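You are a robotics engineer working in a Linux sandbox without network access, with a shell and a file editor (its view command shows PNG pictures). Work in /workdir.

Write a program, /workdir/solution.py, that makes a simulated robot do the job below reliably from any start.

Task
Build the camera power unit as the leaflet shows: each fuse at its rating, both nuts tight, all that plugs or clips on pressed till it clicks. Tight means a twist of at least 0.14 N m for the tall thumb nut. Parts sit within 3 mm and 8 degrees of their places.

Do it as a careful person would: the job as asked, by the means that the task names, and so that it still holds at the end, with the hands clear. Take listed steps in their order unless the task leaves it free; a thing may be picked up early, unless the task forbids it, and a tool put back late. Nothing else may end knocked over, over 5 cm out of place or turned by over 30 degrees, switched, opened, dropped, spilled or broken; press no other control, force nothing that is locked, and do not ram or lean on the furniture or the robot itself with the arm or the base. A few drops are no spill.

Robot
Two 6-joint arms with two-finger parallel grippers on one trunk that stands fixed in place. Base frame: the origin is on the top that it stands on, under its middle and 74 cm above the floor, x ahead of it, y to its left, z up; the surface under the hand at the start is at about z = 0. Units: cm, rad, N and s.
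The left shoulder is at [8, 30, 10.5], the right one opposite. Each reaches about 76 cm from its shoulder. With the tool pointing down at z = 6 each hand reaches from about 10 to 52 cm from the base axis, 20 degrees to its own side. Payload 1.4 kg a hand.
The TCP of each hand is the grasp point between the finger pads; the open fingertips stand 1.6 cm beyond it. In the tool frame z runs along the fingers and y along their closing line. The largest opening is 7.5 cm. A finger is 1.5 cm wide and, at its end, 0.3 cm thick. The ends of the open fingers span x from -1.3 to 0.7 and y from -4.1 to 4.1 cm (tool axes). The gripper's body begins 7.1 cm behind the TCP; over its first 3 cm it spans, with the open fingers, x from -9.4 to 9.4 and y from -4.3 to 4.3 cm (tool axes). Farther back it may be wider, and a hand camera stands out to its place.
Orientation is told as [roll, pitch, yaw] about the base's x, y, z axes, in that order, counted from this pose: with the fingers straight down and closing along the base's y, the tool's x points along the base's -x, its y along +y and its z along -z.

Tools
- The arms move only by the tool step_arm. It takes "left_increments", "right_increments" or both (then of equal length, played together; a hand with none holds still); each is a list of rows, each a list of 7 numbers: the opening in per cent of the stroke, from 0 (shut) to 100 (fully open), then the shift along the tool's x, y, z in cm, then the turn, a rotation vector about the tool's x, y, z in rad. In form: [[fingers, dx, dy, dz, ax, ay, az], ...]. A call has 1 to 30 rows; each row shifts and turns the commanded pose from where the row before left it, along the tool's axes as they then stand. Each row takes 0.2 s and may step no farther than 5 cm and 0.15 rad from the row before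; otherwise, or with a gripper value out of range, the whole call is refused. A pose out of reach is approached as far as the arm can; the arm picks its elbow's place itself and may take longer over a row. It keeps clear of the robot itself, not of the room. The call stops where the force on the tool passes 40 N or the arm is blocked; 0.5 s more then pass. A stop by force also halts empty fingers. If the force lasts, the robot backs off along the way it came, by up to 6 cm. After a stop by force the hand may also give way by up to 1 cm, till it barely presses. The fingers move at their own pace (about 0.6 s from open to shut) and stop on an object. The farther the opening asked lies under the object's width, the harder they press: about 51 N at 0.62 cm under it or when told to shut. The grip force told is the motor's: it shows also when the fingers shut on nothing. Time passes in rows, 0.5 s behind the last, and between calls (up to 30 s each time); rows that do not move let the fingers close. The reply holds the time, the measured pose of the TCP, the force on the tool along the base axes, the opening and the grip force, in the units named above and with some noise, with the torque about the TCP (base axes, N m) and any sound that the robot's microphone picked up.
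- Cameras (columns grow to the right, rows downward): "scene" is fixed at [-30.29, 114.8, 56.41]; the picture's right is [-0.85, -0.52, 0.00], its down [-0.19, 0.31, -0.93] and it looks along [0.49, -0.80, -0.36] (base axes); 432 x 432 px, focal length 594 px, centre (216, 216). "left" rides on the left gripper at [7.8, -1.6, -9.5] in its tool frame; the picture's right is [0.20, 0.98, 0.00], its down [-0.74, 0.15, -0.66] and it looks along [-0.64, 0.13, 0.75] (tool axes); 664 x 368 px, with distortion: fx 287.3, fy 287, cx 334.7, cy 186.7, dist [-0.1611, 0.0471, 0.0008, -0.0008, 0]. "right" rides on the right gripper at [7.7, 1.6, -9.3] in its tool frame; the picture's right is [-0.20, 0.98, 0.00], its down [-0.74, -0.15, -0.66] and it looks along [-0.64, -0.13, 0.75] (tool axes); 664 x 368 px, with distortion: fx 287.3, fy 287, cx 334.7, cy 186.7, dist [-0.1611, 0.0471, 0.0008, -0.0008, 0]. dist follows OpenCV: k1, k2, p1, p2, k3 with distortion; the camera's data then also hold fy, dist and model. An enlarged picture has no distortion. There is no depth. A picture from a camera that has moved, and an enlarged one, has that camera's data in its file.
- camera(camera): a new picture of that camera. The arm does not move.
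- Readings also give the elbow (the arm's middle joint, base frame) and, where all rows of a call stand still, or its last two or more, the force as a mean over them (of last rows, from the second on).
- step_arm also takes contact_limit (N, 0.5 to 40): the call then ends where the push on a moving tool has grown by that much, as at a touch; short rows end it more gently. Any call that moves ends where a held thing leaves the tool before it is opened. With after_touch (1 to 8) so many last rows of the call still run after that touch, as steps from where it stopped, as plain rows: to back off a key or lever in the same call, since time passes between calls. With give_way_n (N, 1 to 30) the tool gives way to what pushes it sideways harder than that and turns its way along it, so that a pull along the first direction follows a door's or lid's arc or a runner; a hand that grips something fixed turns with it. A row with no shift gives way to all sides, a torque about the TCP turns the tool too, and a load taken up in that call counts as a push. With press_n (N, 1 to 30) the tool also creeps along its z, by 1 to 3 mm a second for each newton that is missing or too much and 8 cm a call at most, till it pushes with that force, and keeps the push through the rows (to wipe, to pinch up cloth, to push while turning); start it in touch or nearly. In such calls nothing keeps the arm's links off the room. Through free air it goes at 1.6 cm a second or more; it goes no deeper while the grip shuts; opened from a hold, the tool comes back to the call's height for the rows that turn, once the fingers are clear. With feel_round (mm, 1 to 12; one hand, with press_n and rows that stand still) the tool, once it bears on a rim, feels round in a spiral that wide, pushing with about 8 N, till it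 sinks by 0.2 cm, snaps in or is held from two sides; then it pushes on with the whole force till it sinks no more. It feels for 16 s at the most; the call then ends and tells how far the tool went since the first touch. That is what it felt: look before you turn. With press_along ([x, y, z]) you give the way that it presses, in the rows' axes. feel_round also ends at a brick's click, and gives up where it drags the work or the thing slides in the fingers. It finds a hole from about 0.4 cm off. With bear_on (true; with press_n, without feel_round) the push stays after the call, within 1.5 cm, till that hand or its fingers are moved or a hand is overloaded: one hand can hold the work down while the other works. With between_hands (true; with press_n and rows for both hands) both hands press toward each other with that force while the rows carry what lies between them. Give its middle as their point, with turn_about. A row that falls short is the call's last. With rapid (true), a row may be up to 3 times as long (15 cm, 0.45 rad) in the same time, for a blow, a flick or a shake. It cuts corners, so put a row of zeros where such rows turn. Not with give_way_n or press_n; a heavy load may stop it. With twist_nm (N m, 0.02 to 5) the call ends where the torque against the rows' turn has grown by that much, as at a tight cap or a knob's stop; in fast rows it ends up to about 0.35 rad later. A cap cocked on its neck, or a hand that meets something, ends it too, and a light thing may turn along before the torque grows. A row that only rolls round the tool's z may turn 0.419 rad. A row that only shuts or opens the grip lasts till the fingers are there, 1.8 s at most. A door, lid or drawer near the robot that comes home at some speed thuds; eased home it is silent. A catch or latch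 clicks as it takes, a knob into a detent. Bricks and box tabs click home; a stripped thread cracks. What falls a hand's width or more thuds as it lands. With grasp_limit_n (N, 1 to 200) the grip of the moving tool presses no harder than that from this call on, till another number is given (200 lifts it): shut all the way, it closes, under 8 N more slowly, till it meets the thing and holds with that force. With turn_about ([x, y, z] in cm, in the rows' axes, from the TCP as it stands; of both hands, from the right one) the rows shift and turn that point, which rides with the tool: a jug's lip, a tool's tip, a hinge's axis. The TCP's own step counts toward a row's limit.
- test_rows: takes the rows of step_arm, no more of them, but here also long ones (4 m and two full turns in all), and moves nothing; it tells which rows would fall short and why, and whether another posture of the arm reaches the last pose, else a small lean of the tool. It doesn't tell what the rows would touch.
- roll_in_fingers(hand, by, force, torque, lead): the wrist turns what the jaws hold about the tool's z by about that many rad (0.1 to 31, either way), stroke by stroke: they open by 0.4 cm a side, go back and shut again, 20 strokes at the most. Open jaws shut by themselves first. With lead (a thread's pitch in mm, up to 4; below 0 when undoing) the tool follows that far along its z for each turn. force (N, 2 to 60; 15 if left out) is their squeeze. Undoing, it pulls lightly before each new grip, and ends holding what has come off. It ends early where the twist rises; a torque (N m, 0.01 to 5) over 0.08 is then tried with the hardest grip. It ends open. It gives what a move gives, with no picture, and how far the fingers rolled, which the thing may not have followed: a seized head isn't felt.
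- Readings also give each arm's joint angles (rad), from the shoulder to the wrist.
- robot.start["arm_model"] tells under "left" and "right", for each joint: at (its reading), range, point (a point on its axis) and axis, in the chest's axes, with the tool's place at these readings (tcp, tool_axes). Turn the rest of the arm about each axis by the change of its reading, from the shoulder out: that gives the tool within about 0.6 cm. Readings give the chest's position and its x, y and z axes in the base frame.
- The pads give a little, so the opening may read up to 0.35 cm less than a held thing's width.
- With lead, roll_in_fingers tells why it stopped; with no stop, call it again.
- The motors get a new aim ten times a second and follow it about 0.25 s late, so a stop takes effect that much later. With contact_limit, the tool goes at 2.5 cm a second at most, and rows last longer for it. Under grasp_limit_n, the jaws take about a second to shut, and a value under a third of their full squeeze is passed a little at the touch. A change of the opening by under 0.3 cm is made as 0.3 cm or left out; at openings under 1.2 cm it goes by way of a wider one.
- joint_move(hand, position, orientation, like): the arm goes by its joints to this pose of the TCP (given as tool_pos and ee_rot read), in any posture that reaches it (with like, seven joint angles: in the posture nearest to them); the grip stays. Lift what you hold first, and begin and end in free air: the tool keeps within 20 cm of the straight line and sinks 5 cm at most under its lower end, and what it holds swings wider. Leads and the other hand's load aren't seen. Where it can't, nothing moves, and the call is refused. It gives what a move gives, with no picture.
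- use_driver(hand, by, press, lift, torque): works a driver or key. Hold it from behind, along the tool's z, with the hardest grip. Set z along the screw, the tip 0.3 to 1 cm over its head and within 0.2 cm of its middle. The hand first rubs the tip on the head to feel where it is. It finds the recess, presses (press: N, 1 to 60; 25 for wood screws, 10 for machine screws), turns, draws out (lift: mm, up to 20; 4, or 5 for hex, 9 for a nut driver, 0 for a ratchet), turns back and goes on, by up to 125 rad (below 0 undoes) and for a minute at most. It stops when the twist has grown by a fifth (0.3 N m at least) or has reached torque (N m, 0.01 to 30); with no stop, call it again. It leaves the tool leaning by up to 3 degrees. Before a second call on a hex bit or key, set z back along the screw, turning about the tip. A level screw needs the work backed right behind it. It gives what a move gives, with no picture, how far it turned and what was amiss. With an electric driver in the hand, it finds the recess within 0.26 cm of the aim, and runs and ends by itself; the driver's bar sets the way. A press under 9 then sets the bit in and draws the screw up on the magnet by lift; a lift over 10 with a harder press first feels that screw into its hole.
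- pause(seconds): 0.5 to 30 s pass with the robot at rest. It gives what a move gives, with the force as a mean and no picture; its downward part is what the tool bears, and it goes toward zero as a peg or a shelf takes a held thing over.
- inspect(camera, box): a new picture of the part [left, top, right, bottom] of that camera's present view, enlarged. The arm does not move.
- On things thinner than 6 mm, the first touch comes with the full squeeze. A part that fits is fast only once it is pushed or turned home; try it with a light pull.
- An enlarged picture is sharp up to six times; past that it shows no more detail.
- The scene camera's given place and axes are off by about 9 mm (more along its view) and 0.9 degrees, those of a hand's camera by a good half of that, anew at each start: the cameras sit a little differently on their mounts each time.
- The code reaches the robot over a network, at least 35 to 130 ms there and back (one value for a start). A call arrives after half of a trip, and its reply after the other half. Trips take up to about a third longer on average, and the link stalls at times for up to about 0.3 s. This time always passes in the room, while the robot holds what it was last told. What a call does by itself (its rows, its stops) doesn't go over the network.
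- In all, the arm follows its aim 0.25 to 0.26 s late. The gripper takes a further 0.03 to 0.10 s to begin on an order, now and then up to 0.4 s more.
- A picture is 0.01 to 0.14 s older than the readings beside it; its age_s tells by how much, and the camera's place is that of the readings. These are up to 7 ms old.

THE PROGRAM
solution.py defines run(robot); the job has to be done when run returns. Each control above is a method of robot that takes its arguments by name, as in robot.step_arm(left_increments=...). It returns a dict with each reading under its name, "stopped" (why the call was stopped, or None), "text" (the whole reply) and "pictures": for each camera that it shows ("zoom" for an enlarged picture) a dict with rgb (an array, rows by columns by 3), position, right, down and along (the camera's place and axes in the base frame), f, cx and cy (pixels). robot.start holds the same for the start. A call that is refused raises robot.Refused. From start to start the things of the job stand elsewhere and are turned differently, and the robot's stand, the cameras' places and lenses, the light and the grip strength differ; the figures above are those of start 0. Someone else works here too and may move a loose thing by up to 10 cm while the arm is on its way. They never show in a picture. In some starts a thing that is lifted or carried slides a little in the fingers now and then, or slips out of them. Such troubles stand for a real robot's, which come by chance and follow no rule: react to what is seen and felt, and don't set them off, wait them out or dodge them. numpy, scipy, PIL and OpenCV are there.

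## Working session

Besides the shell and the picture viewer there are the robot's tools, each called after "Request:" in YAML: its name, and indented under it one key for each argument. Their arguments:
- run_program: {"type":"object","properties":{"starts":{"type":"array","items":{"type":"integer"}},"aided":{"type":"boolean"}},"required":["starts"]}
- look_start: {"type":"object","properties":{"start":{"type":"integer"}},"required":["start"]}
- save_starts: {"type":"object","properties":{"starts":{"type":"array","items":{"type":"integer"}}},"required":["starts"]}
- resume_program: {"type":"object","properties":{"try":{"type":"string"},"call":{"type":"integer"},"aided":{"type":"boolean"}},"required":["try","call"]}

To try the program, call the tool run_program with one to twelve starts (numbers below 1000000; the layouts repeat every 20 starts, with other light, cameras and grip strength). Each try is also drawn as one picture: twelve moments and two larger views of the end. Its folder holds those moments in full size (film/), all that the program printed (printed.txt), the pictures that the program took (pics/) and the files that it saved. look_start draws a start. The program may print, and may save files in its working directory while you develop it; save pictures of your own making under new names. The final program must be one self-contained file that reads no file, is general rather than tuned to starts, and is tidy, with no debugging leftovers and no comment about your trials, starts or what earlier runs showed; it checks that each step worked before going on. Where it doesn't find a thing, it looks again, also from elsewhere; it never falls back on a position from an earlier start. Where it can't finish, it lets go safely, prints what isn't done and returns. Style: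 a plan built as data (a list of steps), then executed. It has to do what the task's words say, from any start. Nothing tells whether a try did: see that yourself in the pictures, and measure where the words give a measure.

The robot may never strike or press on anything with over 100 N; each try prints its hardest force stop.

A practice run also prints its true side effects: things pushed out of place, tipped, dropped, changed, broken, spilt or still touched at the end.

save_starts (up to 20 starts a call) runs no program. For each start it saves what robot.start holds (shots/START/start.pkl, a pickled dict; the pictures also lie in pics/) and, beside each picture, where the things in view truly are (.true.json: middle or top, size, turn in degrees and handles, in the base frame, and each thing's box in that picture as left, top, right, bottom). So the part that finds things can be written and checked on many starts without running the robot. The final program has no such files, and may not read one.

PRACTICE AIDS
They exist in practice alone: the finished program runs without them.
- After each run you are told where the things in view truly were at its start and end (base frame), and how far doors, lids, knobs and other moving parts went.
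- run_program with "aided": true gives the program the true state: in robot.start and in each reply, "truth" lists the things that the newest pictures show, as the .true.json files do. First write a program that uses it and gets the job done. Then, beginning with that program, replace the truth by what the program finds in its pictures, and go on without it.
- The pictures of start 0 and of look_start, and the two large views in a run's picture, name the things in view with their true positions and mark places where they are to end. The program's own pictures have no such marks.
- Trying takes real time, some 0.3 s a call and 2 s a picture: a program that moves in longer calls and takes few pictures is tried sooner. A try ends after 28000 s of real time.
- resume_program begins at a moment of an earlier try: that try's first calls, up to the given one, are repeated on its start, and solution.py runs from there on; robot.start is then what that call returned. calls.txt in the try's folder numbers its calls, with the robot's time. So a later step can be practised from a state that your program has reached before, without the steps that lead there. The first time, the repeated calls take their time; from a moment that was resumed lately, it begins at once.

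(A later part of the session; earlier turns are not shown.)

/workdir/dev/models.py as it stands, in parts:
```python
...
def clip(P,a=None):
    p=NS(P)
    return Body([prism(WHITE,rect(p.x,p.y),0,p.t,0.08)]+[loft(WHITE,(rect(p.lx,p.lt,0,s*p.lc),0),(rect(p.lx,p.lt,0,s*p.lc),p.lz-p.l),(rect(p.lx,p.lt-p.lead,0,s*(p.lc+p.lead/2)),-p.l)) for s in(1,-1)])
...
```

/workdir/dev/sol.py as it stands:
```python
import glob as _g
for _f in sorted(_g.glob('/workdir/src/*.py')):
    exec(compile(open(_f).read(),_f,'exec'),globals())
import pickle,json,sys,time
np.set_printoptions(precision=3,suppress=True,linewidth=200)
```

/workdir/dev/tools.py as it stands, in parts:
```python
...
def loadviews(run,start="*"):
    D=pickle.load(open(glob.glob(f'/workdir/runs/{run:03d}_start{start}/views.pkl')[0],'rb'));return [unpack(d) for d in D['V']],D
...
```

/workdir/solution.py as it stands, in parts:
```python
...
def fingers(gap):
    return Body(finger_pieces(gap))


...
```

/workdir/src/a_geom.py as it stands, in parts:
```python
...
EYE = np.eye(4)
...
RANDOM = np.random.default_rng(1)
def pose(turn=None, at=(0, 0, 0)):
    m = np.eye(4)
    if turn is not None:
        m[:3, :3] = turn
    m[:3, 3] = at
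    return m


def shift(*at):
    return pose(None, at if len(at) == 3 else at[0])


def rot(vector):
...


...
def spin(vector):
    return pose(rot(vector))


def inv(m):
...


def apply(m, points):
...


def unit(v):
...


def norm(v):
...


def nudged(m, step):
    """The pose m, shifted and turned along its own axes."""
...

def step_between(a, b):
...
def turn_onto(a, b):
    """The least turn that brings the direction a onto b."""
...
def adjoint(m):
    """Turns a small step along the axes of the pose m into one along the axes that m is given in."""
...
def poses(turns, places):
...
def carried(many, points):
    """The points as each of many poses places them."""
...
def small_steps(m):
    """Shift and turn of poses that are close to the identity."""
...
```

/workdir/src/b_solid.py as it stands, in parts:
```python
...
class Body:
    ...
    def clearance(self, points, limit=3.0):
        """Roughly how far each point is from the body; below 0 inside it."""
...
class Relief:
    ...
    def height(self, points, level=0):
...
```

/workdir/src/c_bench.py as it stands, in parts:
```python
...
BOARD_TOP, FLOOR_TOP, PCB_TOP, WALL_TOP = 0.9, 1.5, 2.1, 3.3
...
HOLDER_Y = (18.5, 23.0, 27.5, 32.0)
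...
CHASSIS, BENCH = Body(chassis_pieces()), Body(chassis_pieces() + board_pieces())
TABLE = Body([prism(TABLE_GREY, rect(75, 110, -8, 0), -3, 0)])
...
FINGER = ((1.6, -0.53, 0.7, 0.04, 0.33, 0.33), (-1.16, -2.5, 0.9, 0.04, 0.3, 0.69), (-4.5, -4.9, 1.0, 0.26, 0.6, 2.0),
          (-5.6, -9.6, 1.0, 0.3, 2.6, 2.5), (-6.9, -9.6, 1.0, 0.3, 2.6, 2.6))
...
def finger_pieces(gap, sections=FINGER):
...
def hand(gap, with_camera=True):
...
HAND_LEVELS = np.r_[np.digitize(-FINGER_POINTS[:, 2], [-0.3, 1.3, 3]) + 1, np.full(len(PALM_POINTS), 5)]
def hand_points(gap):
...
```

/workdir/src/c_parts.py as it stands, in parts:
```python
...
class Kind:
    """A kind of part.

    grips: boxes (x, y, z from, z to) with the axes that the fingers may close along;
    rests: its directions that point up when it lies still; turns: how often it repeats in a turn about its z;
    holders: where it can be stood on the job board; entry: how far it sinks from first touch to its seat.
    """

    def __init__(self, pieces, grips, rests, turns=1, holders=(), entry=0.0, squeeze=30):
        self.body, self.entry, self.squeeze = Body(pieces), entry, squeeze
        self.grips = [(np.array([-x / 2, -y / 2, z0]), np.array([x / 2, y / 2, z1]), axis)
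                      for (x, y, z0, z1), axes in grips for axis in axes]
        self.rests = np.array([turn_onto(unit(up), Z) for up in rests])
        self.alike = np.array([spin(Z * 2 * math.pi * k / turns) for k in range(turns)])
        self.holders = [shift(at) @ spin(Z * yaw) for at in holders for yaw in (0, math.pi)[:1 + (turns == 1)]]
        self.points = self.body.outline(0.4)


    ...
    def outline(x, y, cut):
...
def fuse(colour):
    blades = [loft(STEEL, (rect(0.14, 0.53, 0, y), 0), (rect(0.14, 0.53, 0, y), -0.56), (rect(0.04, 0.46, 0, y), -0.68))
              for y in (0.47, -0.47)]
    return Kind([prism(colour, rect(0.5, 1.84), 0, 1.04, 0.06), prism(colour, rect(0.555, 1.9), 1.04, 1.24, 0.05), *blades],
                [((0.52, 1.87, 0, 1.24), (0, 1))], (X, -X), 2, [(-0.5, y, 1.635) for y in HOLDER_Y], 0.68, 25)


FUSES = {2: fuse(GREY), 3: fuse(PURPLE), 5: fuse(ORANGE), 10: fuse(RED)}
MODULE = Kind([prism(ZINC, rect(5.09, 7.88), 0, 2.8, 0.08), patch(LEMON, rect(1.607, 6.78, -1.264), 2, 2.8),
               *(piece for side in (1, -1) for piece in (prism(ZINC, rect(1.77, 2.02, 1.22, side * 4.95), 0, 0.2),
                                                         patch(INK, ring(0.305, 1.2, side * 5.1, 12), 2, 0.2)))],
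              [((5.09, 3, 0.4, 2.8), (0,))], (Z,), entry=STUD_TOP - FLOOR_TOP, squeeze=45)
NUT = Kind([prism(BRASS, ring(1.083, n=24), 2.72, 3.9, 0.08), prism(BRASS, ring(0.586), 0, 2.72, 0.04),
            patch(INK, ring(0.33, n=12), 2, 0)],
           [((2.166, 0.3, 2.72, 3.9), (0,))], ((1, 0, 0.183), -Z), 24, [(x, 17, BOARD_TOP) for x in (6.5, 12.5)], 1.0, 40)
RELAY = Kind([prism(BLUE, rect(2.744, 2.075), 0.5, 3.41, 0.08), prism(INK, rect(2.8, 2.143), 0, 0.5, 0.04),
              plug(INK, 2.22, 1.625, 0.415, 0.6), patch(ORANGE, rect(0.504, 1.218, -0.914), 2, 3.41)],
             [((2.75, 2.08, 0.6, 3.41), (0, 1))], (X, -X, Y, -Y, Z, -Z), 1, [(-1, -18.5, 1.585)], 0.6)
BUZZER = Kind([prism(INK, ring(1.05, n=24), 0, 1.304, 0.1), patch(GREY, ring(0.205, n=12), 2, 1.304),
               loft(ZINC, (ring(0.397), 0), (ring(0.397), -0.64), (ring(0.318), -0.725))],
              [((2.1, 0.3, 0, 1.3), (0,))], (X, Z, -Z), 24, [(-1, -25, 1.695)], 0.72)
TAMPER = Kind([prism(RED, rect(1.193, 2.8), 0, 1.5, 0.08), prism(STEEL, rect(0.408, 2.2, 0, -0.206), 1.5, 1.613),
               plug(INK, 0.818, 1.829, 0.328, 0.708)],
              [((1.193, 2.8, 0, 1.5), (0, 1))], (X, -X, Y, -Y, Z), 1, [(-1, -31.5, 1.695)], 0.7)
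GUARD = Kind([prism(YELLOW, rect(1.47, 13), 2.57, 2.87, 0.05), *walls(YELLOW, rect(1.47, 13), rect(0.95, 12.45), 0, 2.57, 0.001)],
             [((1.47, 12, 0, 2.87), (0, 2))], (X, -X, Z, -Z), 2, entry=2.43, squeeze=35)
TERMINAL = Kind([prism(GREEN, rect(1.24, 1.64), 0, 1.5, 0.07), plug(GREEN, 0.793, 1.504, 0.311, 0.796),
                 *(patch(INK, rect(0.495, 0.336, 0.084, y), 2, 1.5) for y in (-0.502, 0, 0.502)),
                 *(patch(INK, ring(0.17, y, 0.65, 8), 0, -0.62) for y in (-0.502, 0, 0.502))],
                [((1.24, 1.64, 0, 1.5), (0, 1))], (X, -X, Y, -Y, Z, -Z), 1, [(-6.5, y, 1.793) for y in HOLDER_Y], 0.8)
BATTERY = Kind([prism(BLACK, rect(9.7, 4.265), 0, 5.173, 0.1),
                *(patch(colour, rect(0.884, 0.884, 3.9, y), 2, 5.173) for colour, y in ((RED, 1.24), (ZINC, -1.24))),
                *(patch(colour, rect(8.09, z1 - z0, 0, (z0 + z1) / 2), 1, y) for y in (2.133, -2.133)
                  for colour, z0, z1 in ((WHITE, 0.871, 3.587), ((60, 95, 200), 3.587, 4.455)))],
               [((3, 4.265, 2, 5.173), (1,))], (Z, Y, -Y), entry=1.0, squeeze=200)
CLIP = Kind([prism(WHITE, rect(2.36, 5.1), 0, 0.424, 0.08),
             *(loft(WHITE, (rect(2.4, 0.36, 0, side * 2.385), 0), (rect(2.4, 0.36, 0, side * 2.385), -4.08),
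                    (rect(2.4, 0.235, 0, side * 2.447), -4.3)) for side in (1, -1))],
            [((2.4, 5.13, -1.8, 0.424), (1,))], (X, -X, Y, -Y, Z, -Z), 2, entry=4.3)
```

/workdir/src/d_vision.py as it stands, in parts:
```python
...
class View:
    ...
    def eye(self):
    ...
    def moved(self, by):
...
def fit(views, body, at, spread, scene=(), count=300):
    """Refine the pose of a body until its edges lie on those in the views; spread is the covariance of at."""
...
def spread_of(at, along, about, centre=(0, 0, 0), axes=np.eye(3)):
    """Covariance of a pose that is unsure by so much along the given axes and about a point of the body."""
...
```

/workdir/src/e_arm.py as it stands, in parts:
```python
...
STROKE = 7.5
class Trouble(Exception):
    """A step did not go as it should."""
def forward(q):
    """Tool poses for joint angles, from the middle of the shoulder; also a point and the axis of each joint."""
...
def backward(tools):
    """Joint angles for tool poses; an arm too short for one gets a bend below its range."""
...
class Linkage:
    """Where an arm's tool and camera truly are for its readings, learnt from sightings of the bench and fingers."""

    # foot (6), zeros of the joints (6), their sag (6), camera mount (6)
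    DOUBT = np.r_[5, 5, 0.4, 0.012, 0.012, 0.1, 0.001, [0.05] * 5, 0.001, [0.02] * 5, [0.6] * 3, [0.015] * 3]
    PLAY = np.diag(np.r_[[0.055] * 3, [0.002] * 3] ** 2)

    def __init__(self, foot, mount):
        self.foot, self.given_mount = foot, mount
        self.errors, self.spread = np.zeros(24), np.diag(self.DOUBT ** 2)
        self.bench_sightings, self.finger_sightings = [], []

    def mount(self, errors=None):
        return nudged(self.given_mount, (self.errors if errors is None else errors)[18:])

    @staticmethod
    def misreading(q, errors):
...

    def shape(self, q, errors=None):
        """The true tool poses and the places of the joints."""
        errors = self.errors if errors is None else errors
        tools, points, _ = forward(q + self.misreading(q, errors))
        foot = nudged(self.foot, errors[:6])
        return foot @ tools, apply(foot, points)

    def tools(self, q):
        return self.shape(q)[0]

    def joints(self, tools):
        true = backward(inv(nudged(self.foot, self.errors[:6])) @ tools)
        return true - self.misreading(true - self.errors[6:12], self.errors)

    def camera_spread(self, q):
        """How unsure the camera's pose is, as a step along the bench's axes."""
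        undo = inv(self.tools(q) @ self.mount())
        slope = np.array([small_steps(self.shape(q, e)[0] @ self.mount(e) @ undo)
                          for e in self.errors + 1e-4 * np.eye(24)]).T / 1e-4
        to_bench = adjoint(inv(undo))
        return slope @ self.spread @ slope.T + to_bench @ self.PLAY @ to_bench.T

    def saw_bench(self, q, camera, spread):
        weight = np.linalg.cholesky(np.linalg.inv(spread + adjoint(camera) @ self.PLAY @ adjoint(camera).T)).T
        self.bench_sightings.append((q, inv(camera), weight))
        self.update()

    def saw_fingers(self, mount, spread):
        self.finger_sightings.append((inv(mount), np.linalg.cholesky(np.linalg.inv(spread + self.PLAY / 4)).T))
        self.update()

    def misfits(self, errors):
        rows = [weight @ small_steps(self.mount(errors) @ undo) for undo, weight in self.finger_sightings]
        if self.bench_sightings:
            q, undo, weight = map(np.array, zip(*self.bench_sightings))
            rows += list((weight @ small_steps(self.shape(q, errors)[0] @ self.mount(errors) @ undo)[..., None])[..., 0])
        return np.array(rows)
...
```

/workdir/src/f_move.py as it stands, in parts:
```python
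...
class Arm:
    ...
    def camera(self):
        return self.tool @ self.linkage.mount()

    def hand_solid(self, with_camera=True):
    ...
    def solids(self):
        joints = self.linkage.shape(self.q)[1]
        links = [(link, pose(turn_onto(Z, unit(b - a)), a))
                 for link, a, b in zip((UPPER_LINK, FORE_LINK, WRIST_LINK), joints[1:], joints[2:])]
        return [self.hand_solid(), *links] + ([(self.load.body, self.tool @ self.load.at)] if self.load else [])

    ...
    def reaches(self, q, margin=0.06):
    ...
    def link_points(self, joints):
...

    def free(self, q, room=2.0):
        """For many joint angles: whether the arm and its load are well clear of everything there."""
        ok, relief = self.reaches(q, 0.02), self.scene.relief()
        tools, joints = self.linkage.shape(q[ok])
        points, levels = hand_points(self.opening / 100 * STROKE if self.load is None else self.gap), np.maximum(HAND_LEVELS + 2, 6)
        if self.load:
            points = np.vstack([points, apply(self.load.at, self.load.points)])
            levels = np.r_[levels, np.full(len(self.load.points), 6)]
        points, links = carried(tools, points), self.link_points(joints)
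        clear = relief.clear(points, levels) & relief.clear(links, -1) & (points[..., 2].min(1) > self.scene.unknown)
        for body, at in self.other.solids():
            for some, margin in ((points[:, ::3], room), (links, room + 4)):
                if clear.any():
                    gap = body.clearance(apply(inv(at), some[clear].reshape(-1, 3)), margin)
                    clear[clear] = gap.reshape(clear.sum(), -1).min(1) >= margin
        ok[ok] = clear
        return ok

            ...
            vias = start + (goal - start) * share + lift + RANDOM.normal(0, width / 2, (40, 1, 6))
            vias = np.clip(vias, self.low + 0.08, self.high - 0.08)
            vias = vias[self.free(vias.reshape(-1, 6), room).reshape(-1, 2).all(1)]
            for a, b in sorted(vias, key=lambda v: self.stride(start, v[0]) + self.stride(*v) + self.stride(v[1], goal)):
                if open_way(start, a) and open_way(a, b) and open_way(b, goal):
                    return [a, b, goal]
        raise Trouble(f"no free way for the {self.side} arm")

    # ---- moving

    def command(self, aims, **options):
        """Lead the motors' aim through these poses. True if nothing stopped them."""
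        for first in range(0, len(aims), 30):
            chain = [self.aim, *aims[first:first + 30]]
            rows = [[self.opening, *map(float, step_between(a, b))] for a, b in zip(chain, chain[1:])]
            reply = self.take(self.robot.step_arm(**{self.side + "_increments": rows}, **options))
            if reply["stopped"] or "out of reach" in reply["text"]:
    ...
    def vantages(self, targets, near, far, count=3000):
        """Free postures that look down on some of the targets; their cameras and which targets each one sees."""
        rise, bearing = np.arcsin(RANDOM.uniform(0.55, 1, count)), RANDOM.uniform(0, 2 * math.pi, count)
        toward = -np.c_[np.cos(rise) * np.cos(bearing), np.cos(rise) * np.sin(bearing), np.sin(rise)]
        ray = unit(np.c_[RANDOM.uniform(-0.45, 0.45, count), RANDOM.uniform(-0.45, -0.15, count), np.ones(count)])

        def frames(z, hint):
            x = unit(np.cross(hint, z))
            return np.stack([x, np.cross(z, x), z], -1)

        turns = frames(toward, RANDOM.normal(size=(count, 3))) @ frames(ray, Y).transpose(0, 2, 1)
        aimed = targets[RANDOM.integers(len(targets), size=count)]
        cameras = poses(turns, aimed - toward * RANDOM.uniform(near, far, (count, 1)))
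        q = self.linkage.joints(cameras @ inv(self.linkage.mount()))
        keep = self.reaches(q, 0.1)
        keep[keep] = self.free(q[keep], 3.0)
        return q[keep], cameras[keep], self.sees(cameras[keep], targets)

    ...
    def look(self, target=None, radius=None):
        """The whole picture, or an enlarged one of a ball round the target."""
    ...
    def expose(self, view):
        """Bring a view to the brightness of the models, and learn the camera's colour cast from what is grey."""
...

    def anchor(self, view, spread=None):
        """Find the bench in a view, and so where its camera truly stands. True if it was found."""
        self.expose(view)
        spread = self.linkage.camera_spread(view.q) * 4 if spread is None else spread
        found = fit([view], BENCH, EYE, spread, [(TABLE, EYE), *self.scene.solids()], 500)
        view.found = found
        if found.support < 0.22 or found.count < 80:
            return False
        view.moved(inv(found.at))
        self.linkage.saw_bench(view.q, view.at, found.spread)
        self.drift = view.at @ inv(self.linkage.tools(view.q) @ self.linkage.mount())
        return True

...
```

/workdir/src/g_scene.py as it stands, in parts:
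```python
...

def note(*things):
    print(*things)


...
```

```bash
cd /workdir && python3 - <<'E'
import json,glob,collections
S=collections.defaultdict(list)
for s in range(20):
    seen={}
    for f in glob.glob(f'shots/{s}/pics/*.true.json'):
        d=json.load(open(f))
        for t in (d if isinstance(d,list) else d.get('things',d)): seen[(t['name'],tuple(t['centre']))]=t
    for t in seen.values():
        n=t['name'].split()[-1] if 'fuse' in t['name'] else t['name']
        S[n].append((int(round(t.get('tilt',0)/5)*5),round(t['foot_top_z'][1]-t['foot_top_z'][0],1)))
for k,v in S.items(): print(k,sorted(collections.Counter(v).items()))
E
python3 - <<'E'
import re
p='/workdir/src/e_arm.py';s=open(p).read()
s=s.replace('''    """Where an arm's tool and camera truly are for its readings, learnt from sightings of the bench and fingers."""''','''    """Where an arm's camera and fingers truly are for its readings, learnt from sightings of the bench."""''')
s=s.replace('''        self.bench_sightings, self.finger_sightings = [], []

    def mount(self, errors=None):
        return nudged(self.given_mount, (self.errors if errors is None else errors)[18:])
''','''        self.sightings, self.seen_mount = [], None

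    def wrist_to_camera(self, errors):
        return nudged(self.given_mount, errors[18:])

    @property
    def mount(self):
        """The camera's pose with respect to the fingers."""
        return self.wrist_to_camera(self.errors) if self.seen_mount is None else self.seen_mount
''')
a=s.index("    def shape(self, q, errors=None):")
s=s[:a]+'''    def shape(self, q, errors=None):
        """The true poses of the camera and the places of the joints."""
        errors = self.errors if errors is None else errors
        tools, points, _ = forward(q + self.misreading(q, errors))
        foot = nudged(self.foot, errors[:6])
        return foot @ tools @ self.wrist_to_camera(errors), apply(foot, points)

    def tools(self, q):
        return self.shape(q)[0] @ inv(self.mount)

    def joints(self, tools):
        true = backward(inv(nudged(self.foot, self.errors[:6])) @ tools @ (self.mount @ inv(self.wrist_to_camera(self.errors))))
        return true - self.misreading(true - self.errors[6:12], self.errors)

    def camera_spread(self, q):
        """How unsure the camera's pose is, as a step along the bench's axes."""
        undo = inv(self.shape(q)[0])
        slope = np.array([small_steps(self.shape(q, e)[0] @ undo) for e in self.errors + 1e-4 * np.eye(24)]).T / 1e-4
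        to_bench = adjoint(inv(undo))
        return slope @ self.spread @ slope.T + to_bench @ self.PLAY @ to_bench.T

    def misfits(self, errors):
        q, undo, weight = map(np.array, zip(*self.sightings))
        return (weight @ small_steps(self.shape(q, errors)[0] @ undo)[..., None])[..., 0]

    def learn(self, q, camera, spread):
        weight = np.linalg.cholesky(np.linalg.inv(spread + adjoint(camera) @ self.PLAY @ adjoint(camera).T)).T
        self.sightings.append((q, inv(camera), weight))
        for attempt in range(4):
            misfit = self.misfits(self.errors)
            slope = np.array([self.misfits(e) - misfit for e in self.errors + 1e-5 * np.eye(24)]) / 1e-5
            trust = 1 / np.sqrt(1 + (misfit ** 2).sum(1, keepdims=True) / 30) if attempt > 1 else 1
            slope, misfit = (slope * trust).reshape(24, -1), (misfit * trust).ravel()
            self.spread = np.linalg.inv(slope @ slope.T + np.diag(self.DOUBT ** -2.0))
            self.errors = self.errors - self.spread @ (slope @ misfit + self.errors / self.DOUBT ** 2)
'''
s=s.replace("PLAY = np.diag(np.r_[[0.055] * 3, [0.002] * 3] ** 2)","PLAY = np.diag(np.r_[[0.09] * 3, [0.003] * 3] ** 2)")
open(p,'w').write(s)
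E
```

```text
Traceback (most recent call last):
  File "<stdin>", line 10, in <module>
KeyError: 'foot_top_z'
```

```bash
cd /workdir && python3 - <<'E'
import json,glob,collections
S=collections.defaultdict(list)
for s in range(20):
    seen={}
    for f in glob.glob(f'shots/{s}/pics/*.true.json'):
        d=json.load(open(f))
        for t in (d if isinstance(d,list) else d.get('things',d)):
            if 'foot_top_z' in t: seen[(t['name'],tuple(t['centre']))]=t
    for t in seen.values():
        n=t['name'].split()[-1] if 'fuse' in t['name'] else t['name']
        S[n].append((int(round(t.get('tilt',0)/5)*5),round(t['foot_top_z'][1]-t['foot_top_z'][0],1)))
for k,v in S.items(): print(k,sorted(collections.Counter(v).items()))
E
grep -c seen_mount src/e_arm.py
```

```text
supply module [((0, 2.8), 17), ((5, 4.4), 2), ((15, 4.1), 1)]
standby block battery [((0, 5.2), 20)]
fuse [((0, 1.8), 1), ((0, 1.9), 20), ((90, 0.6), 40)]
terminal block [((0, 2.3), 2), ((60, 2.4), 1), ((90, 1.3), 65), ((100, 2.2), 1), ((180, 2.3), 1)]
guard [((0, 2.9), 4), ((90, 1.5), 13), ((90, 2.9), 1), ((90, 3.2), 1), ((95, 2.7), 1)]
plug-in relay [((0, 4.0), 4), ((90, 2.2), 15)]
round buzzer [((0, 2.0), 14), ((90, 2.5), 2), ((90, 2.9), 3), ((140, 3.3), 1)]
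tamper contact [((90, 1.2), 20)]
tall thumb nut [((0, 3.9), 16), ((80, 2.9), 20), ((80, 3.3), 2), ((80, 3.7), 2)]
battery clip [((85, 3.7), 2), ((85, 3.8), 1), ((90, 2.4), 6), ((90, 3.3), 1), ((90, 3.6), 1), ((105, 3.5), 1)]
blue job board [((0, 2.1), 4)]
power unit chassis [((0, 2.4), 3)]
power unit leaflet [((0, 26.5), 2)]
2
```

```bash
cd /workdir && python3 - <<'E'
p='/workdir/src/f_move.py';s=open(p).read()
def rep(a,b):
    global s
    assert a in s,a
    s=s.replace(a,b)
rep("return self.tool @ self.linkage.mount()\n","return self.drift @ self.linkage.shape(self.q)[0]\n")
a=s.index("    def free(self, q, room=2.0):");b=s.index("    # ---- moving")
s=s[:a]+'''    def free(self, q, room=2.0, ease=7):
        """For many joint angles: whether the arm and its load are clear of everything, by margins up to the level ease."""
        ok, relief = self.reaches(q, 0.02), self.scene.relief()
        cameras, joints = self.linkage.shape(q[ok])
        points, levels = hand_points(self.gap), np.maximum(HAND_LEVELS + 2, 6)
        if self.load:
            points = np.vstack([points, apply(self.load.at, self.load.part.kind.points)])
            levels = np.r_[levels, np.full(len(points) - len(levels), 6)]
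        points, links = carried(cameras @ inv(self.linkage.mount), points), self.link_points(joints)
        clear = relief.clear(points, np.minimum(levels, np.broadcast_to(ease, len(q))[ok, None]))
        clear &= relief.clear(links, -1) & (points[..., 2].min(1) > self.scene.unknown)
        ok[ok] = self.apart(clear, points, links, room)
        return ok

    def apart(self, clear, points, links, room):
        """Of the postures that are clear, those that also keep away from the other arm."""
        for body, at in self.other.solids():
            for some, margin in ((points[:, ::3], room), (links, room + 4)):
                if clear.any():
                    gap = body.clearance(apply(inv(at), some[clear].reshape(-1, 3)), margin)
                    clear[clear] = gap.reshape(clear.sum(), -1).min(1) >= margin
        return clear

    def stride(self, a, b):
        """Roughly how far the hand goes from one posture to another."""
        return np.linalg.norm((b - a) * (36, 34, 34, 26, 20, 13), axis=-1)

    def route(self, goal, room):
        """Postures that lead to the goal on straight, free lines; the margins shrink toward both ends."""
        def free(q):
            near = np.minimum(self.stride(q, start), self.stride(q, goal))
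            return self.free(q, room, np.digitize(near, (0.5, 1.2, 2, 3, 4.5, 7, 10)))

        def open_way(a, b):
            return free(np.linspace(a, b, int(self.stride(a, b) / 1.2) + 3)[1:]).all()

        start = np.clip(self.q, self.low + 0.03, self.high - 0.03)
        if open_way(start, goal):
            return [goal]
        for width, scatter in ((0.2, 0.0), (0.3, 0.06), (0.4, 0.15), (0.5, 0.3), (0.6, 0.5)):
            lift = RANDOM.uniform(0, 1.5 * width, (40, 1, 1)) * (0, -1, 0, 0, 0, 0)
            share = RANDOM.uniform(0, 0.5, (40, 2, 1)) ** 2 * np.array([[2], [-2]]) + [[0], [1]]
            vias = start + (goal - start) * share + lift + RANDOM.normal(0, scatter, (40, 1, 6))
            vias = np.clip(vias, self.low + 0.05, self.high - 0.05)
            vias = vias[free(vias.reshape(-1, 6)).reshape(-1, 2).all(1)]
            for a, b in sorted(vias, key=lambda v: self.stride(start, v[0]) + self.stride(*v) + self.stride(v[1], goal)):
                if open_way(start, a) and open_way(b, goal) and open_way(a, b):
                    return [a, b, goal]
        raise Trouble(f"no free way for the {self.side} arm")

'''+s[b:]
rep("([(self.load.body, self.tool @ self.load.at)] if self.load else [])","([(self.load.part.body, self.tool @ self.load.at)] if self.load else [])")
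rep("cameras @ inv(self.linkage.mount()))","cameras @ inv(self.linkage.mount))")
a=s.index("    def anchor(self, view, spread=None):")
s=s[:a]+'''    def anchor(self, view):
        """Find the bench in a view, and so where its camera truly stands. True if it was found."""
        self.expose(view)
        spread = self.linkage.camera_spread(view.q) * 4
        tries = [fit([view], BENCH, EYE, spread * share, [(TABLE, EYE), *self.scene.solids()], 500) for share in (1, 0.3)]
        found = max(tries, key=lambda f: f.support)
        note("anchor", self.side, round(found.support, 2), found.count, step_between(view.at, inv(found.at) @ view.at))
        if found.support < 0.27 or found.count < 80:
            return False
        view.moved(inv(found.at))
        self.linkage.learn(view.q, view.at, found.spread)
        self.drift = view.at @ inv(self.linkage.shape(view.q)[0])
        return True

    def find_fingers(self):
        """See where the camera sits with respect to the fingers. True if they were found."""
        view = self.look(apply(self.tool, -0.5 * Z), 3.2)
        self.expose(view)
        body, mount = Body(finger_pieces(self.gap, FINGER[:3])), self.linkage.mount
        view.at, view.own = mount, []
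        spread = spread_of(EYE, 0.15, 0.015) + adjoint(mount) @ self.linkage.spread[18:, 18:] @ adjoint(mount).T
        found = max((fit([view], body, EYE, spread) for _ in range(4)), key=lambda f: f.support)
        note("fingers", self.side, round(found.support, 2), step_between(EYE, found.at))
        if found.support > 0.3:
            self.linkage.seen_mount = inv(found.at) @ mount
        return found.support > 0.3
'''
open(p,'w').write(s)

p='/workdir/src/g_scene.py';s=open(p).read()
a=s.index("def note(*things):")
s=s[:a]+'''def note(*things):
    print(*things)
'''
open(p,'w').write(s)
E
cat > src/h_grasp.py <<'E'
# ======================================================================== grasps, and chains of them

HOVER = 2.5
PAD = np.array([(x, z) for z in np.arange(-1.1, 1.6, 0.09) for x in np.arange(-2.5, 1, 0.09)
                if np.interp(z, (-1.16, 1.6), (-2.5, -0.53)) < x < np.interp(z, (-1.16, 1.6), (0.9, 0.7))])


class Grasps:
    """The ways to hold a kind of part: tool poses in its frame, each with its width and a cost for a poor hold."""

    def __init__(self, kind):
        found = [self.on_faces(kind, *grip) for grip in kind.grips]
        self.tools, self.widths, self.costs = (np.concatenate(x) for x in zip(*found))

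    @staticmethod
    def on_faces(kind, low, high, axis):
        centre, half, closing = (low + high) / 2, (high - low) / 2, np.eye(3)[axis]
        tools = []
        for sign, bearing in itertools.product((1, -1), np.arange(48) * math.pi / 24):
            z = rot(closing * bearing) @ np.roll(closing, 1)
            turn = np.c_[np.cross(sign * closing, z), sign * closing, z]
            wide, _, deep = half @ np.abs(turn)
            aside = np.linspace(-0.7, 0.7, 5) * min(wide, 1.2) if wide < 4 else np.linspace(-4.5, 4.5, 7)
            depths = np.arange(0.35, min(2 * deep + 0.3, 3.4), 0.11 + 0.06 * min(deep, 3)) - deep
            tools += [pose(turn, centre + turn @ (x - 0.085, 0, depth - 1.6)) for x in aside for depth in depths]
        tools, width = np.array(tools), 2 * half[axis]
        pad = carried(tools, np.insert(PAD, 1, 0, 1))
        touch = (np.abs(pad - centre) <= half).all(2)
        count = touch.sum(1) + 1e-6
        middle = (pad * touch[..., None]).sum(1) / count[:, None]
        radius = np.sqrt((((pad - middle[:, None]) ** 2).sum(2) * touch).sum(1) / count)
        lever = np.linalg.norm((middle - kind.body.middle * Z)[:, :2], axis=1)
        costs = 0.35 / np.maximum(radius, 0.05) + 0.5 * lever / (0.5 + kind.body.radius / 2)
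        keep = radius > 0.17
        hand_at_work = np.vstack([hand_points(width + 0.6), Body(finger_pieces(width + 0.6, FINGER[:2])).outline(0.2)])
        for i in np.array_split(np.flatnonzero(keep), 8):
            keep[i] = kind.body.clearance(carried(tools[i], hand_at_work).reshape(-1, 3), 0.3).reshape(len(i), -1).min(1) > 0.15
        return tools[keep], np.full(keep.sum(), width), costs[keep]


grasps = functools.lru_cache(None)(Grasps)


def open_gap(width, taking):
    """How far the fingers stand apart before they take a part, or after they let it go."""
    return min(width + (1.1 if taking else 0.6), STROKE)


def way_out(tools):
    """The steepest direction in which the open fingers slide off a part."""
    closing = tools[..., :3, 1]
    return unit(Z - closing * closing[..., 2:])


def strain(arm, tools, widths, relief, taking):
    """A cost for each tool pose at a part: high where the arm or the hand has little room, infinite where it has none."""
    costs = np.full(len(tools), np.inf)
    i = np.flatnonzero((tools[:, 2, 2] < -0.3) & (np.abs(tools[:, 2, 1]) < 0.75))
    over = tools[i].copy()
    over[:, :3, 3] += HOVER * way_out(over)
    q = arm.linkage.joints(np.array([tools[i], over]))
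    spare = np.minimum(q - arm.low, arm.high - q).min((0, 2))
    i, q, spare = i[spare > 0.05], q[0, spare > 0.05], spare[spare > 0.05]
    fits = relief.clear(arm.link_points(arm.linkage.shape(q)[1]), -1)
    i, spare = i[fits], spare[fits]
    for width in np.unique(widths[i]):
        some = np.flatnonzero(widths[i] == width)
        points = np.float32(hand_points(open_gap(width, taking)))
        for coarse in (slice(None, None, 9), slice(None)):
            some = some[relief.clear(carried(np.float32(tools[i[some]]), points[coarse]), HAND_LEVELS[coarse])]
        placed = carried(np.float32(tools[i[some]]), points)
        shut = relief.clear(carried(tools[i[some]], hand_points(width)[HAND_LEVELS < 2]), 0)
        cramped = sum(~relief.clear(placed, HAND_LEVELS + more) for more in (1, 2))
        costs[i[some]] = np.where(shut, 0.12 * cramped + 0.05 / spare[some] + 0.5 * (1 + tools[i[some], 2, 2]), np.inf)
    return costs


class Hold:
    """A grasp of a part by an arm, and the pose where the part is to be let go; None if the other hand takes it."""

    def __init__(self, arm, part, tool, width, goal):
        self.arm, self.part, self.width, self.goal = arm, part, width, goal
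        self.at = inv(tool)


class Options:
    """For one pose of a part: the cost of each grasp by one arm, and the turn of the part's symmetry that is best for it."""

    def __init__(self, arm, part, at, taking):
        self.at, ways = at, grasps(part.kind)
        tools = (at @ part.kind.alike)[:, None] @ ways.tools
        costs = strain(arm, tools.reshape(-1, 4, 4), np.tile(ways.widths, len(tools)), arm.scene.relief(part), taking)
        self.costs, self.turns = costs.reshape(len(tools), -1).min(0), costs.reshape(len(tools), -1).argmin(0)
E
```

```text
(no output)
```

```bash
cd /workdir && python3 - <<'E'
p='/workdir/src/h_grasp.py';s=open(p).read()
s=s.replace("def strain(arm, tools, widths, relief, taking):","def strain(arm, tools, widths, relief, taking, rise):").replace("over[:, :3, 3] += HOVER * way_out(over)","over[:, :3, 3] += rise * way_out(over)")
a=s.index("class Hold:")
s=s[:a]+'''class Stop:
    """A pose where a part is taken or let go, with the cost of each grasp there for each arm."""

    def __init__(self, arms, part, at, taking=True, sunk=False, risk=0.0):
        kind, ways = part.kind, grasps(part.kind)
        self.choices, self.sunk, self.risk, self.costs, self.turns = at @ kind.alike, sunk, risk, {}, {}
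        tools, widths = (self.choices[:, None] @ ways.tools).reshape(-1, 4, 4), np.tile(ways.widths, len(kind.alike))
        for arm in arms:
            costs = strain(arm, tools, widths, arm.scene.relief(part), taking, max(HOVER, sunk * kind.entry + 1))
            costs = costs.reshape(len(kind.alike), -1)
            self.costs[arm], self.turns[arm] = costs.min(0), costs.argmin(0)

    def pose(self, arm, grasp):
        return self.choices[self.turns[arm][grasp]]


class Hold:
    """One leg of a part's way: the arm, the part's pose in its hand, and the poses where it takes it and lets it go."""

    def __init__(self, arm, part, grasp, start, goal, sunk=False):
        ways = grasps(part.kind)
        self.arm, self.part, self.start, self.goal, self.sunk = arm, part, start, goal, sunk
        self.at, self.width = inv(ways.tools[grasp]), ways.widths[grasp]


def spots(arms, part):
    """Free, flat places to put a part down on its way: one for each arm and one for both."""
    relief, reach = arms[0].scene.relief(part), part.body.radius + 0.7
    grid = np.stack(np.meshgrid(np.arange(-24, 15.0), np.arange(-34, 35.0), [0.0]), -1).reshape(-1, 3)
    around = np.array([r * spin(Z * a)[:3, 0] for r in np.arange(0, reach + 0.3, 0.3) for a in np.arange(24) * math.pi / 12])
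    heights = relief.height(grid[:, None] + around)
    grid[:, 2] = heights[:, 0]
    grid = grid[(np.ptp(heights, axis=1) < 0.05) & (grid[:, 2] < BOARD_TOP + 0.1)]
    clutter = sum(np.minimum(relief.height(grid, level) - grid[:, 2], 5) for level in (-2, -1))
    off = [np.abs(np.linalg.norm((grid - arm.linkage.foot[:3, 3])[:, :2], axis=1) - 27) for arm in arms]
    return [grid[np.argmin(clutter + 0.3 * o + 0.04 * np.linalg.norm(grid - part.middle, axis=1))] for o in (*off, np.max(off, 0))]


def way_stops(arms, part):
    kind, scene, stops = part.kind, arms[0].scene, []
    yaws = YAWS[::3] if len(kind.alike) == 1 else YAWS[:18:3]
    for place, near in zip(spots(arms, part), ([arms[0]], [arms[1]], arms)):
        for turn in (yaws[:, None] @ kind.rests[:kind.steady]).reshape(-1, 3, 3):
            at = pose(turn, place) @ shift(-part.body.middle)
            stops.append(Stop(near, part, shift(Z * (place[2] - apply(at, part.body.corners)[:, 2].min())) @ at))
    vacant = [at for at in kind.holders if all(body.clearance(apply(inv(other) @ at, part.kind.points)).min() > 0.1
                                               for body, other in scene.solids(part))]
    return stops + [Stop(arms, part, at, sunk=True, risk=0.8) for at in vacant]


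def plan_holds(arms, part, seat):
    """The cheapest chain of holds that brings a part from where it lies to its seat."""
    ways = grasps(part.kind)
    first, last = Stop(arms, part, part.at), Stop(arms, part, seat, taking=False, sunk=True)
    for arm in arms:
        last.costs[arm] += ways.seat_costs
    chains = {first: (0.0, [])}

    def extend(stops):
        for arm in arms:
            known = [stop for stop in chains if arm in stop.costs and stop is not last]
            table = np.array([chains[stop][0] + stop.costs[arm] for stop in known])
            taken = table.min(0) + ways.costs + 1
            for stop in (stop for stop in stops if arm in stop.costs):
                total = taken + stop.costs[arm] + stop.risk
                grasp = total.argmin()
                if total[grasp] < chains.get(stop, (np.inf,))[0]:
                    source = known[table[:, grasp].argmin()]
                    hold = Hold(arm, part, grasp, source.pose(arm, grasp), stop.pose(arm, grasp), stop.sunk)
                    chains[stop] = total[grasp], chains[source][1] + [hold]

    extend([last])
    if chains.get(last, (np.inf,))[0] > 2 * (1.3 + ways.costs.min()) + 0.3:
        stops = way_stops(arms, part) + [last]
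        for _ in range(4):
            extend(stops)
    note("plan", part.name, last in chains and (round(chains[last][0], 2), [h.arm.side for h in chains[last][1]]))
    return chains[last][1] if last in chains else plan_handover(arms, part, first, last)


def plan_handover(arms, part, first, last):
    """Two holds that meet in the air, for a part that one hand cannot set upright."""
    ways, pairs = grasps(part.kind), []
    for giver, taker in itertools.permutations(arms):
        give, take = (np.argsort(costs)[:min(np.isfinite(costs).sum(), 400)]
                      for costs in (first.costs[giver] + ways.costs, last.costs[taker] + ways.costs))
        for a, b in zip(*(RANDOM.choice(some, 600) for some in (give, take) if len(some))) if len(give) and len(take) else ():
            points = apply(inv(ways.tools[a]) @ ways.tools[b], hand_points(open_gap(ways.widths[b], True)))
            points = np.vstack([points, points - HOVER * (inv(ways.tools[a]) @ ways.tools[b])[:3, 2]])
            if hand(round(open_gap(ways.widths[a], False), 1)).clearance(points, 1.0).min() > 0.9:
                pairs.append((first.costs[giver][a] + last.costs[taker][b] + ways.costs[[a, b]].sum(), giver, taker, a, b))
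    for _, giver, taker, a, b in sorted(pairs, key=lambda pair: pair[0])[:60]:
        meetings = poses(Rotation.random(4000, RANDOM).as_matrix(), RANDOM.uniform((-16, -10, 10), (2, 10, 22), (4000, 3)))
        q = {arm: arm.linkage.joints(meetings @ ways.tools[grasp]) for arm, grasp in ((giver, a), (taker, b))}
        spare = np.min([np.minimum(q[arm] - arm.low, arm.high - q[arm]).min(1) for arm in q], 0)
        for i in np.argsort(-spare)[:min((spare > 0.25).sum(), 10)]:
            links = [arm.link_points(arm.linkage.shape(q[arm][i, None])[1])[0] for arm in q]
            lowest = min(apply(meetings[i] @ tool, hand_points(3))[:, 2].min() for tool in ways.tools[[a, b]])
            if lowest > 9 and np.linalg.norm(links[0][:, None] - links[1], axis=2).min() > 16:
                return [Hold(giver, part, a, first.pose(giver, a), meetings[i], None),
                        Hold(taker, part, b, meetings[i], last.pose(taker, b), True)]
    raise Trouble(f"no way was found to grip the {part.name} and bring it to its place")
'''
s=s.replace('''        self.tools, self.widths, self.costs = (np.concatenate(x) for x in zip(*found))
''','''        self.tools, self.widths, self.costs = (np.concatenate(x) for x in zip(*found))
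        askew = (self.tools[:, 2, 2] > -0.999) | (np.linalg.norm(self.tools[:, :2, 3], axis=1) > 0.1)
        self.seat_costs = np.where(askew & kind.threaded, np.inf, 0)
''')
s=s.replace("            tools += [pose(turn, centre + turn @ (x - 0.085, 0, depth - 1.6))","            tools += [pose(turn, centre + turn @ (x, 0, depth - 1.6))")
open(p,'w').write(s)

p='/workdir/src/c_parts.py';s=open(p).read()
def rep(a,b):
    global s
    assert a in s,a
    s=s.replace(a,b)
rep('''    rests: its directions that point up when it lies still; turns: how often it repeats in a turn about its z;''','''    rests, perches: its directions that point up when it lies steadily, or just lies;
    turns: how often it repeats in a turn about its z;''')
rep("def __init__(self, pieces, grips, rests, turns=1, holders=(), entry=0.0, squeeze=30):\n        self.body, self.entry, self.squeeze = Body(pieces), entry, squeeze",
    "def __init__(self, pieces, grips, rests, perches=(), turns=1, holders=(), entry=0.0, squeeze=40, threaded=False):\n        self.body, self.entry, self.squeeze, self.threaded = Body(pieces), entry, squeeze, threaded")
rep("self.rests = np.array([turn_onto(unit(up), Z) for up in rests])","self.rests, self.steady = np.array([turn_onto(unit(up), Z) for up in (*rests, *perches)]), len(rests)")
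rep("(X, -X), 2, [(-0.5, y, 1.635) for y in HOLDER_Y], 0.68, 25)","(X, -X), (), 2, [(-0.5, y, 1.635) for y in HOLDER_Y], 0.68)")
rep("((1, 0, 0.183), -Z), 24, [(x, 17, BOARD_TOP) for x in (6.5, 12.5)], 1.0, 40)","(-Z,), ((1, 0, 0.183), Z), 24, [(x, 17, BOARD_TOP) for x in (6.5, 12.5)], 1.0,\n           threaded=True)")
rep("(X, -X, Y, -Y, Z, -Z), 1, [(-1, -18.5, 1.585)], 0.6)","(X, -X, Y, -Y, -Z), (Z,), 1, [(-1, -18.5, 1.585)], 0.6)")
rep("(X, Z, -Z), 24,","(-Z,), (X, Z), 24,")
rep("(X, -X, Y, -Y, Z), 1, [(-1, -31.5, 1.695)], 0.7)","(X, -X), (Y, -Y, Z), 1, [(-1, -31.5, 1.695)], 0.7)")
rep("(X, -X, Z, -Z), 2, entry=2.43, squeeze=35)","(X, -X, Z), (-Z,), 2, entry=2.43)")
rep("(X, -X, Y, -Y, Z, -Z), 1, [(-6.5, y, 1.793) for y in HOLDER_Y], 0.8)","(X, -X, Y, -Y), (Z, -Z), 1, [(-6.5, y, 1.793) for y in HOLDER_Y], 0.8)")
rep("[((3, 4.265, 2, 5.173), (1,))], (Z, Y, -Y), entry=1.0, squeeze=200)","[((3, 4.265, 2, 5.173), (1,))], (Z,), (Y, -Y), entry=1.0, squeeze=200)")
rep("[((2.4, 5.13, -1.8, 0.424), (1,))], (X, -X, Y, -Y, Z, -Z), 2, entry=4.3)","[((2.4, 5.13, -1.8, 0.424), (1,))], (X, -X), (Y, -Y, Z, -Z), 2, entry=4.3)")
open(p,'w').write(s)
E
cat > dev/t_plan.py <<'E'
from tools import *
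import cProfile
V,D=loadviews(12,7)
start=pickle.load(open('/workdir/shots/7/start.pkl','rb'))
class Rb: pass
rb=Rb();rb.start=start
for k in (FUSES[2],TERMINAL,NUT,RELAY,BUZZER,TAMPER,GUARD,BATTERY,MODULE,CLIP):
    t=time.time();g=grasps(k);print(len(g.tools),np.percentile(g.costs,[0,10,50,100]),np.isfinite(g.seat_costs).sum(),round(time.time()-t,1))
E
cd dev && python3 t_plan.py; python3 -c "
import pickle
D=pickle.load(open('/workdir/runs/012_start7/views.pkl','rb'))
for k,t in D['truth'].items(): print(k,t.get('yaw'),t.get('tilt'))
"
```

```text
9164 [0.532 0.622 0.966 2.344] 9164 1.9
10732 [0.54  0.624 0.828 2.271] 10732 1.7
2948 [0.964 0.99  1.138 2.061] 42 0.6
13552 [0.35  0.429 0.656 2.343] 13552 2.7
3148 [0.871 0.906 1.082 2.062] 3148 0.9
11548 [0.392 0.54  0.817 2.446] 11548 2.4
7670 [0.375 0.739 1.102 2.78 ] 7670 2.2
6400 [0.334 0.402 0.614 2.173] 6400 1.0
6756 [0.355 0.409 0.604 2.17 ] 6756 1.3
6788 [0.394 0.441 0.65  2.166] 6788 1.2
('supply module', (50.1, 31.2, 2.3)) 12.0 0
('standby block battery', (48.0, -18.8, 3.5)) -17.0 0
('purple blade fuse', (33.1, 25.2, 1.2)) 120.0 88
('terminal block', (32.9, 32.8, 1.5)) 163.0 90
('red blade fuse', (38.3, 35.8, 1.2)) -58.0 88
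('terminal block', (20.4, 14.9, 0.6)) 160.0 90
('grey blade fuse', (33.0, 21.6, 1.2)) 22.0 88
('terminal block', (16.2, 27.2, 0.6)) -49.0 90
('orange blade fuse', (36.0, 30.5, 1.9)) -90.0 0
('terminal block', (50.1, 15.0, 1.5)) 41.0 90
('fuse guard', (27.7, -32.4, 1.6)) 86.0 90
('plug-in relay', (31.6, -16.2, 2.0)) 102.0 90
('round buzzer', (32.2, -35.4, 1.0)) -4.0 90
('tamper contact', (42.8, -29.9, 1.5)) 9.0 90
('tall thumb nut', (49.0, 20.0, 2.9)) -90.0 0
('tall thumb nut', (41.5, 22.4, 1.8)) 57.0 80
('battery clip', (49.3, -33.2, 2.1)) -142.0 90
```

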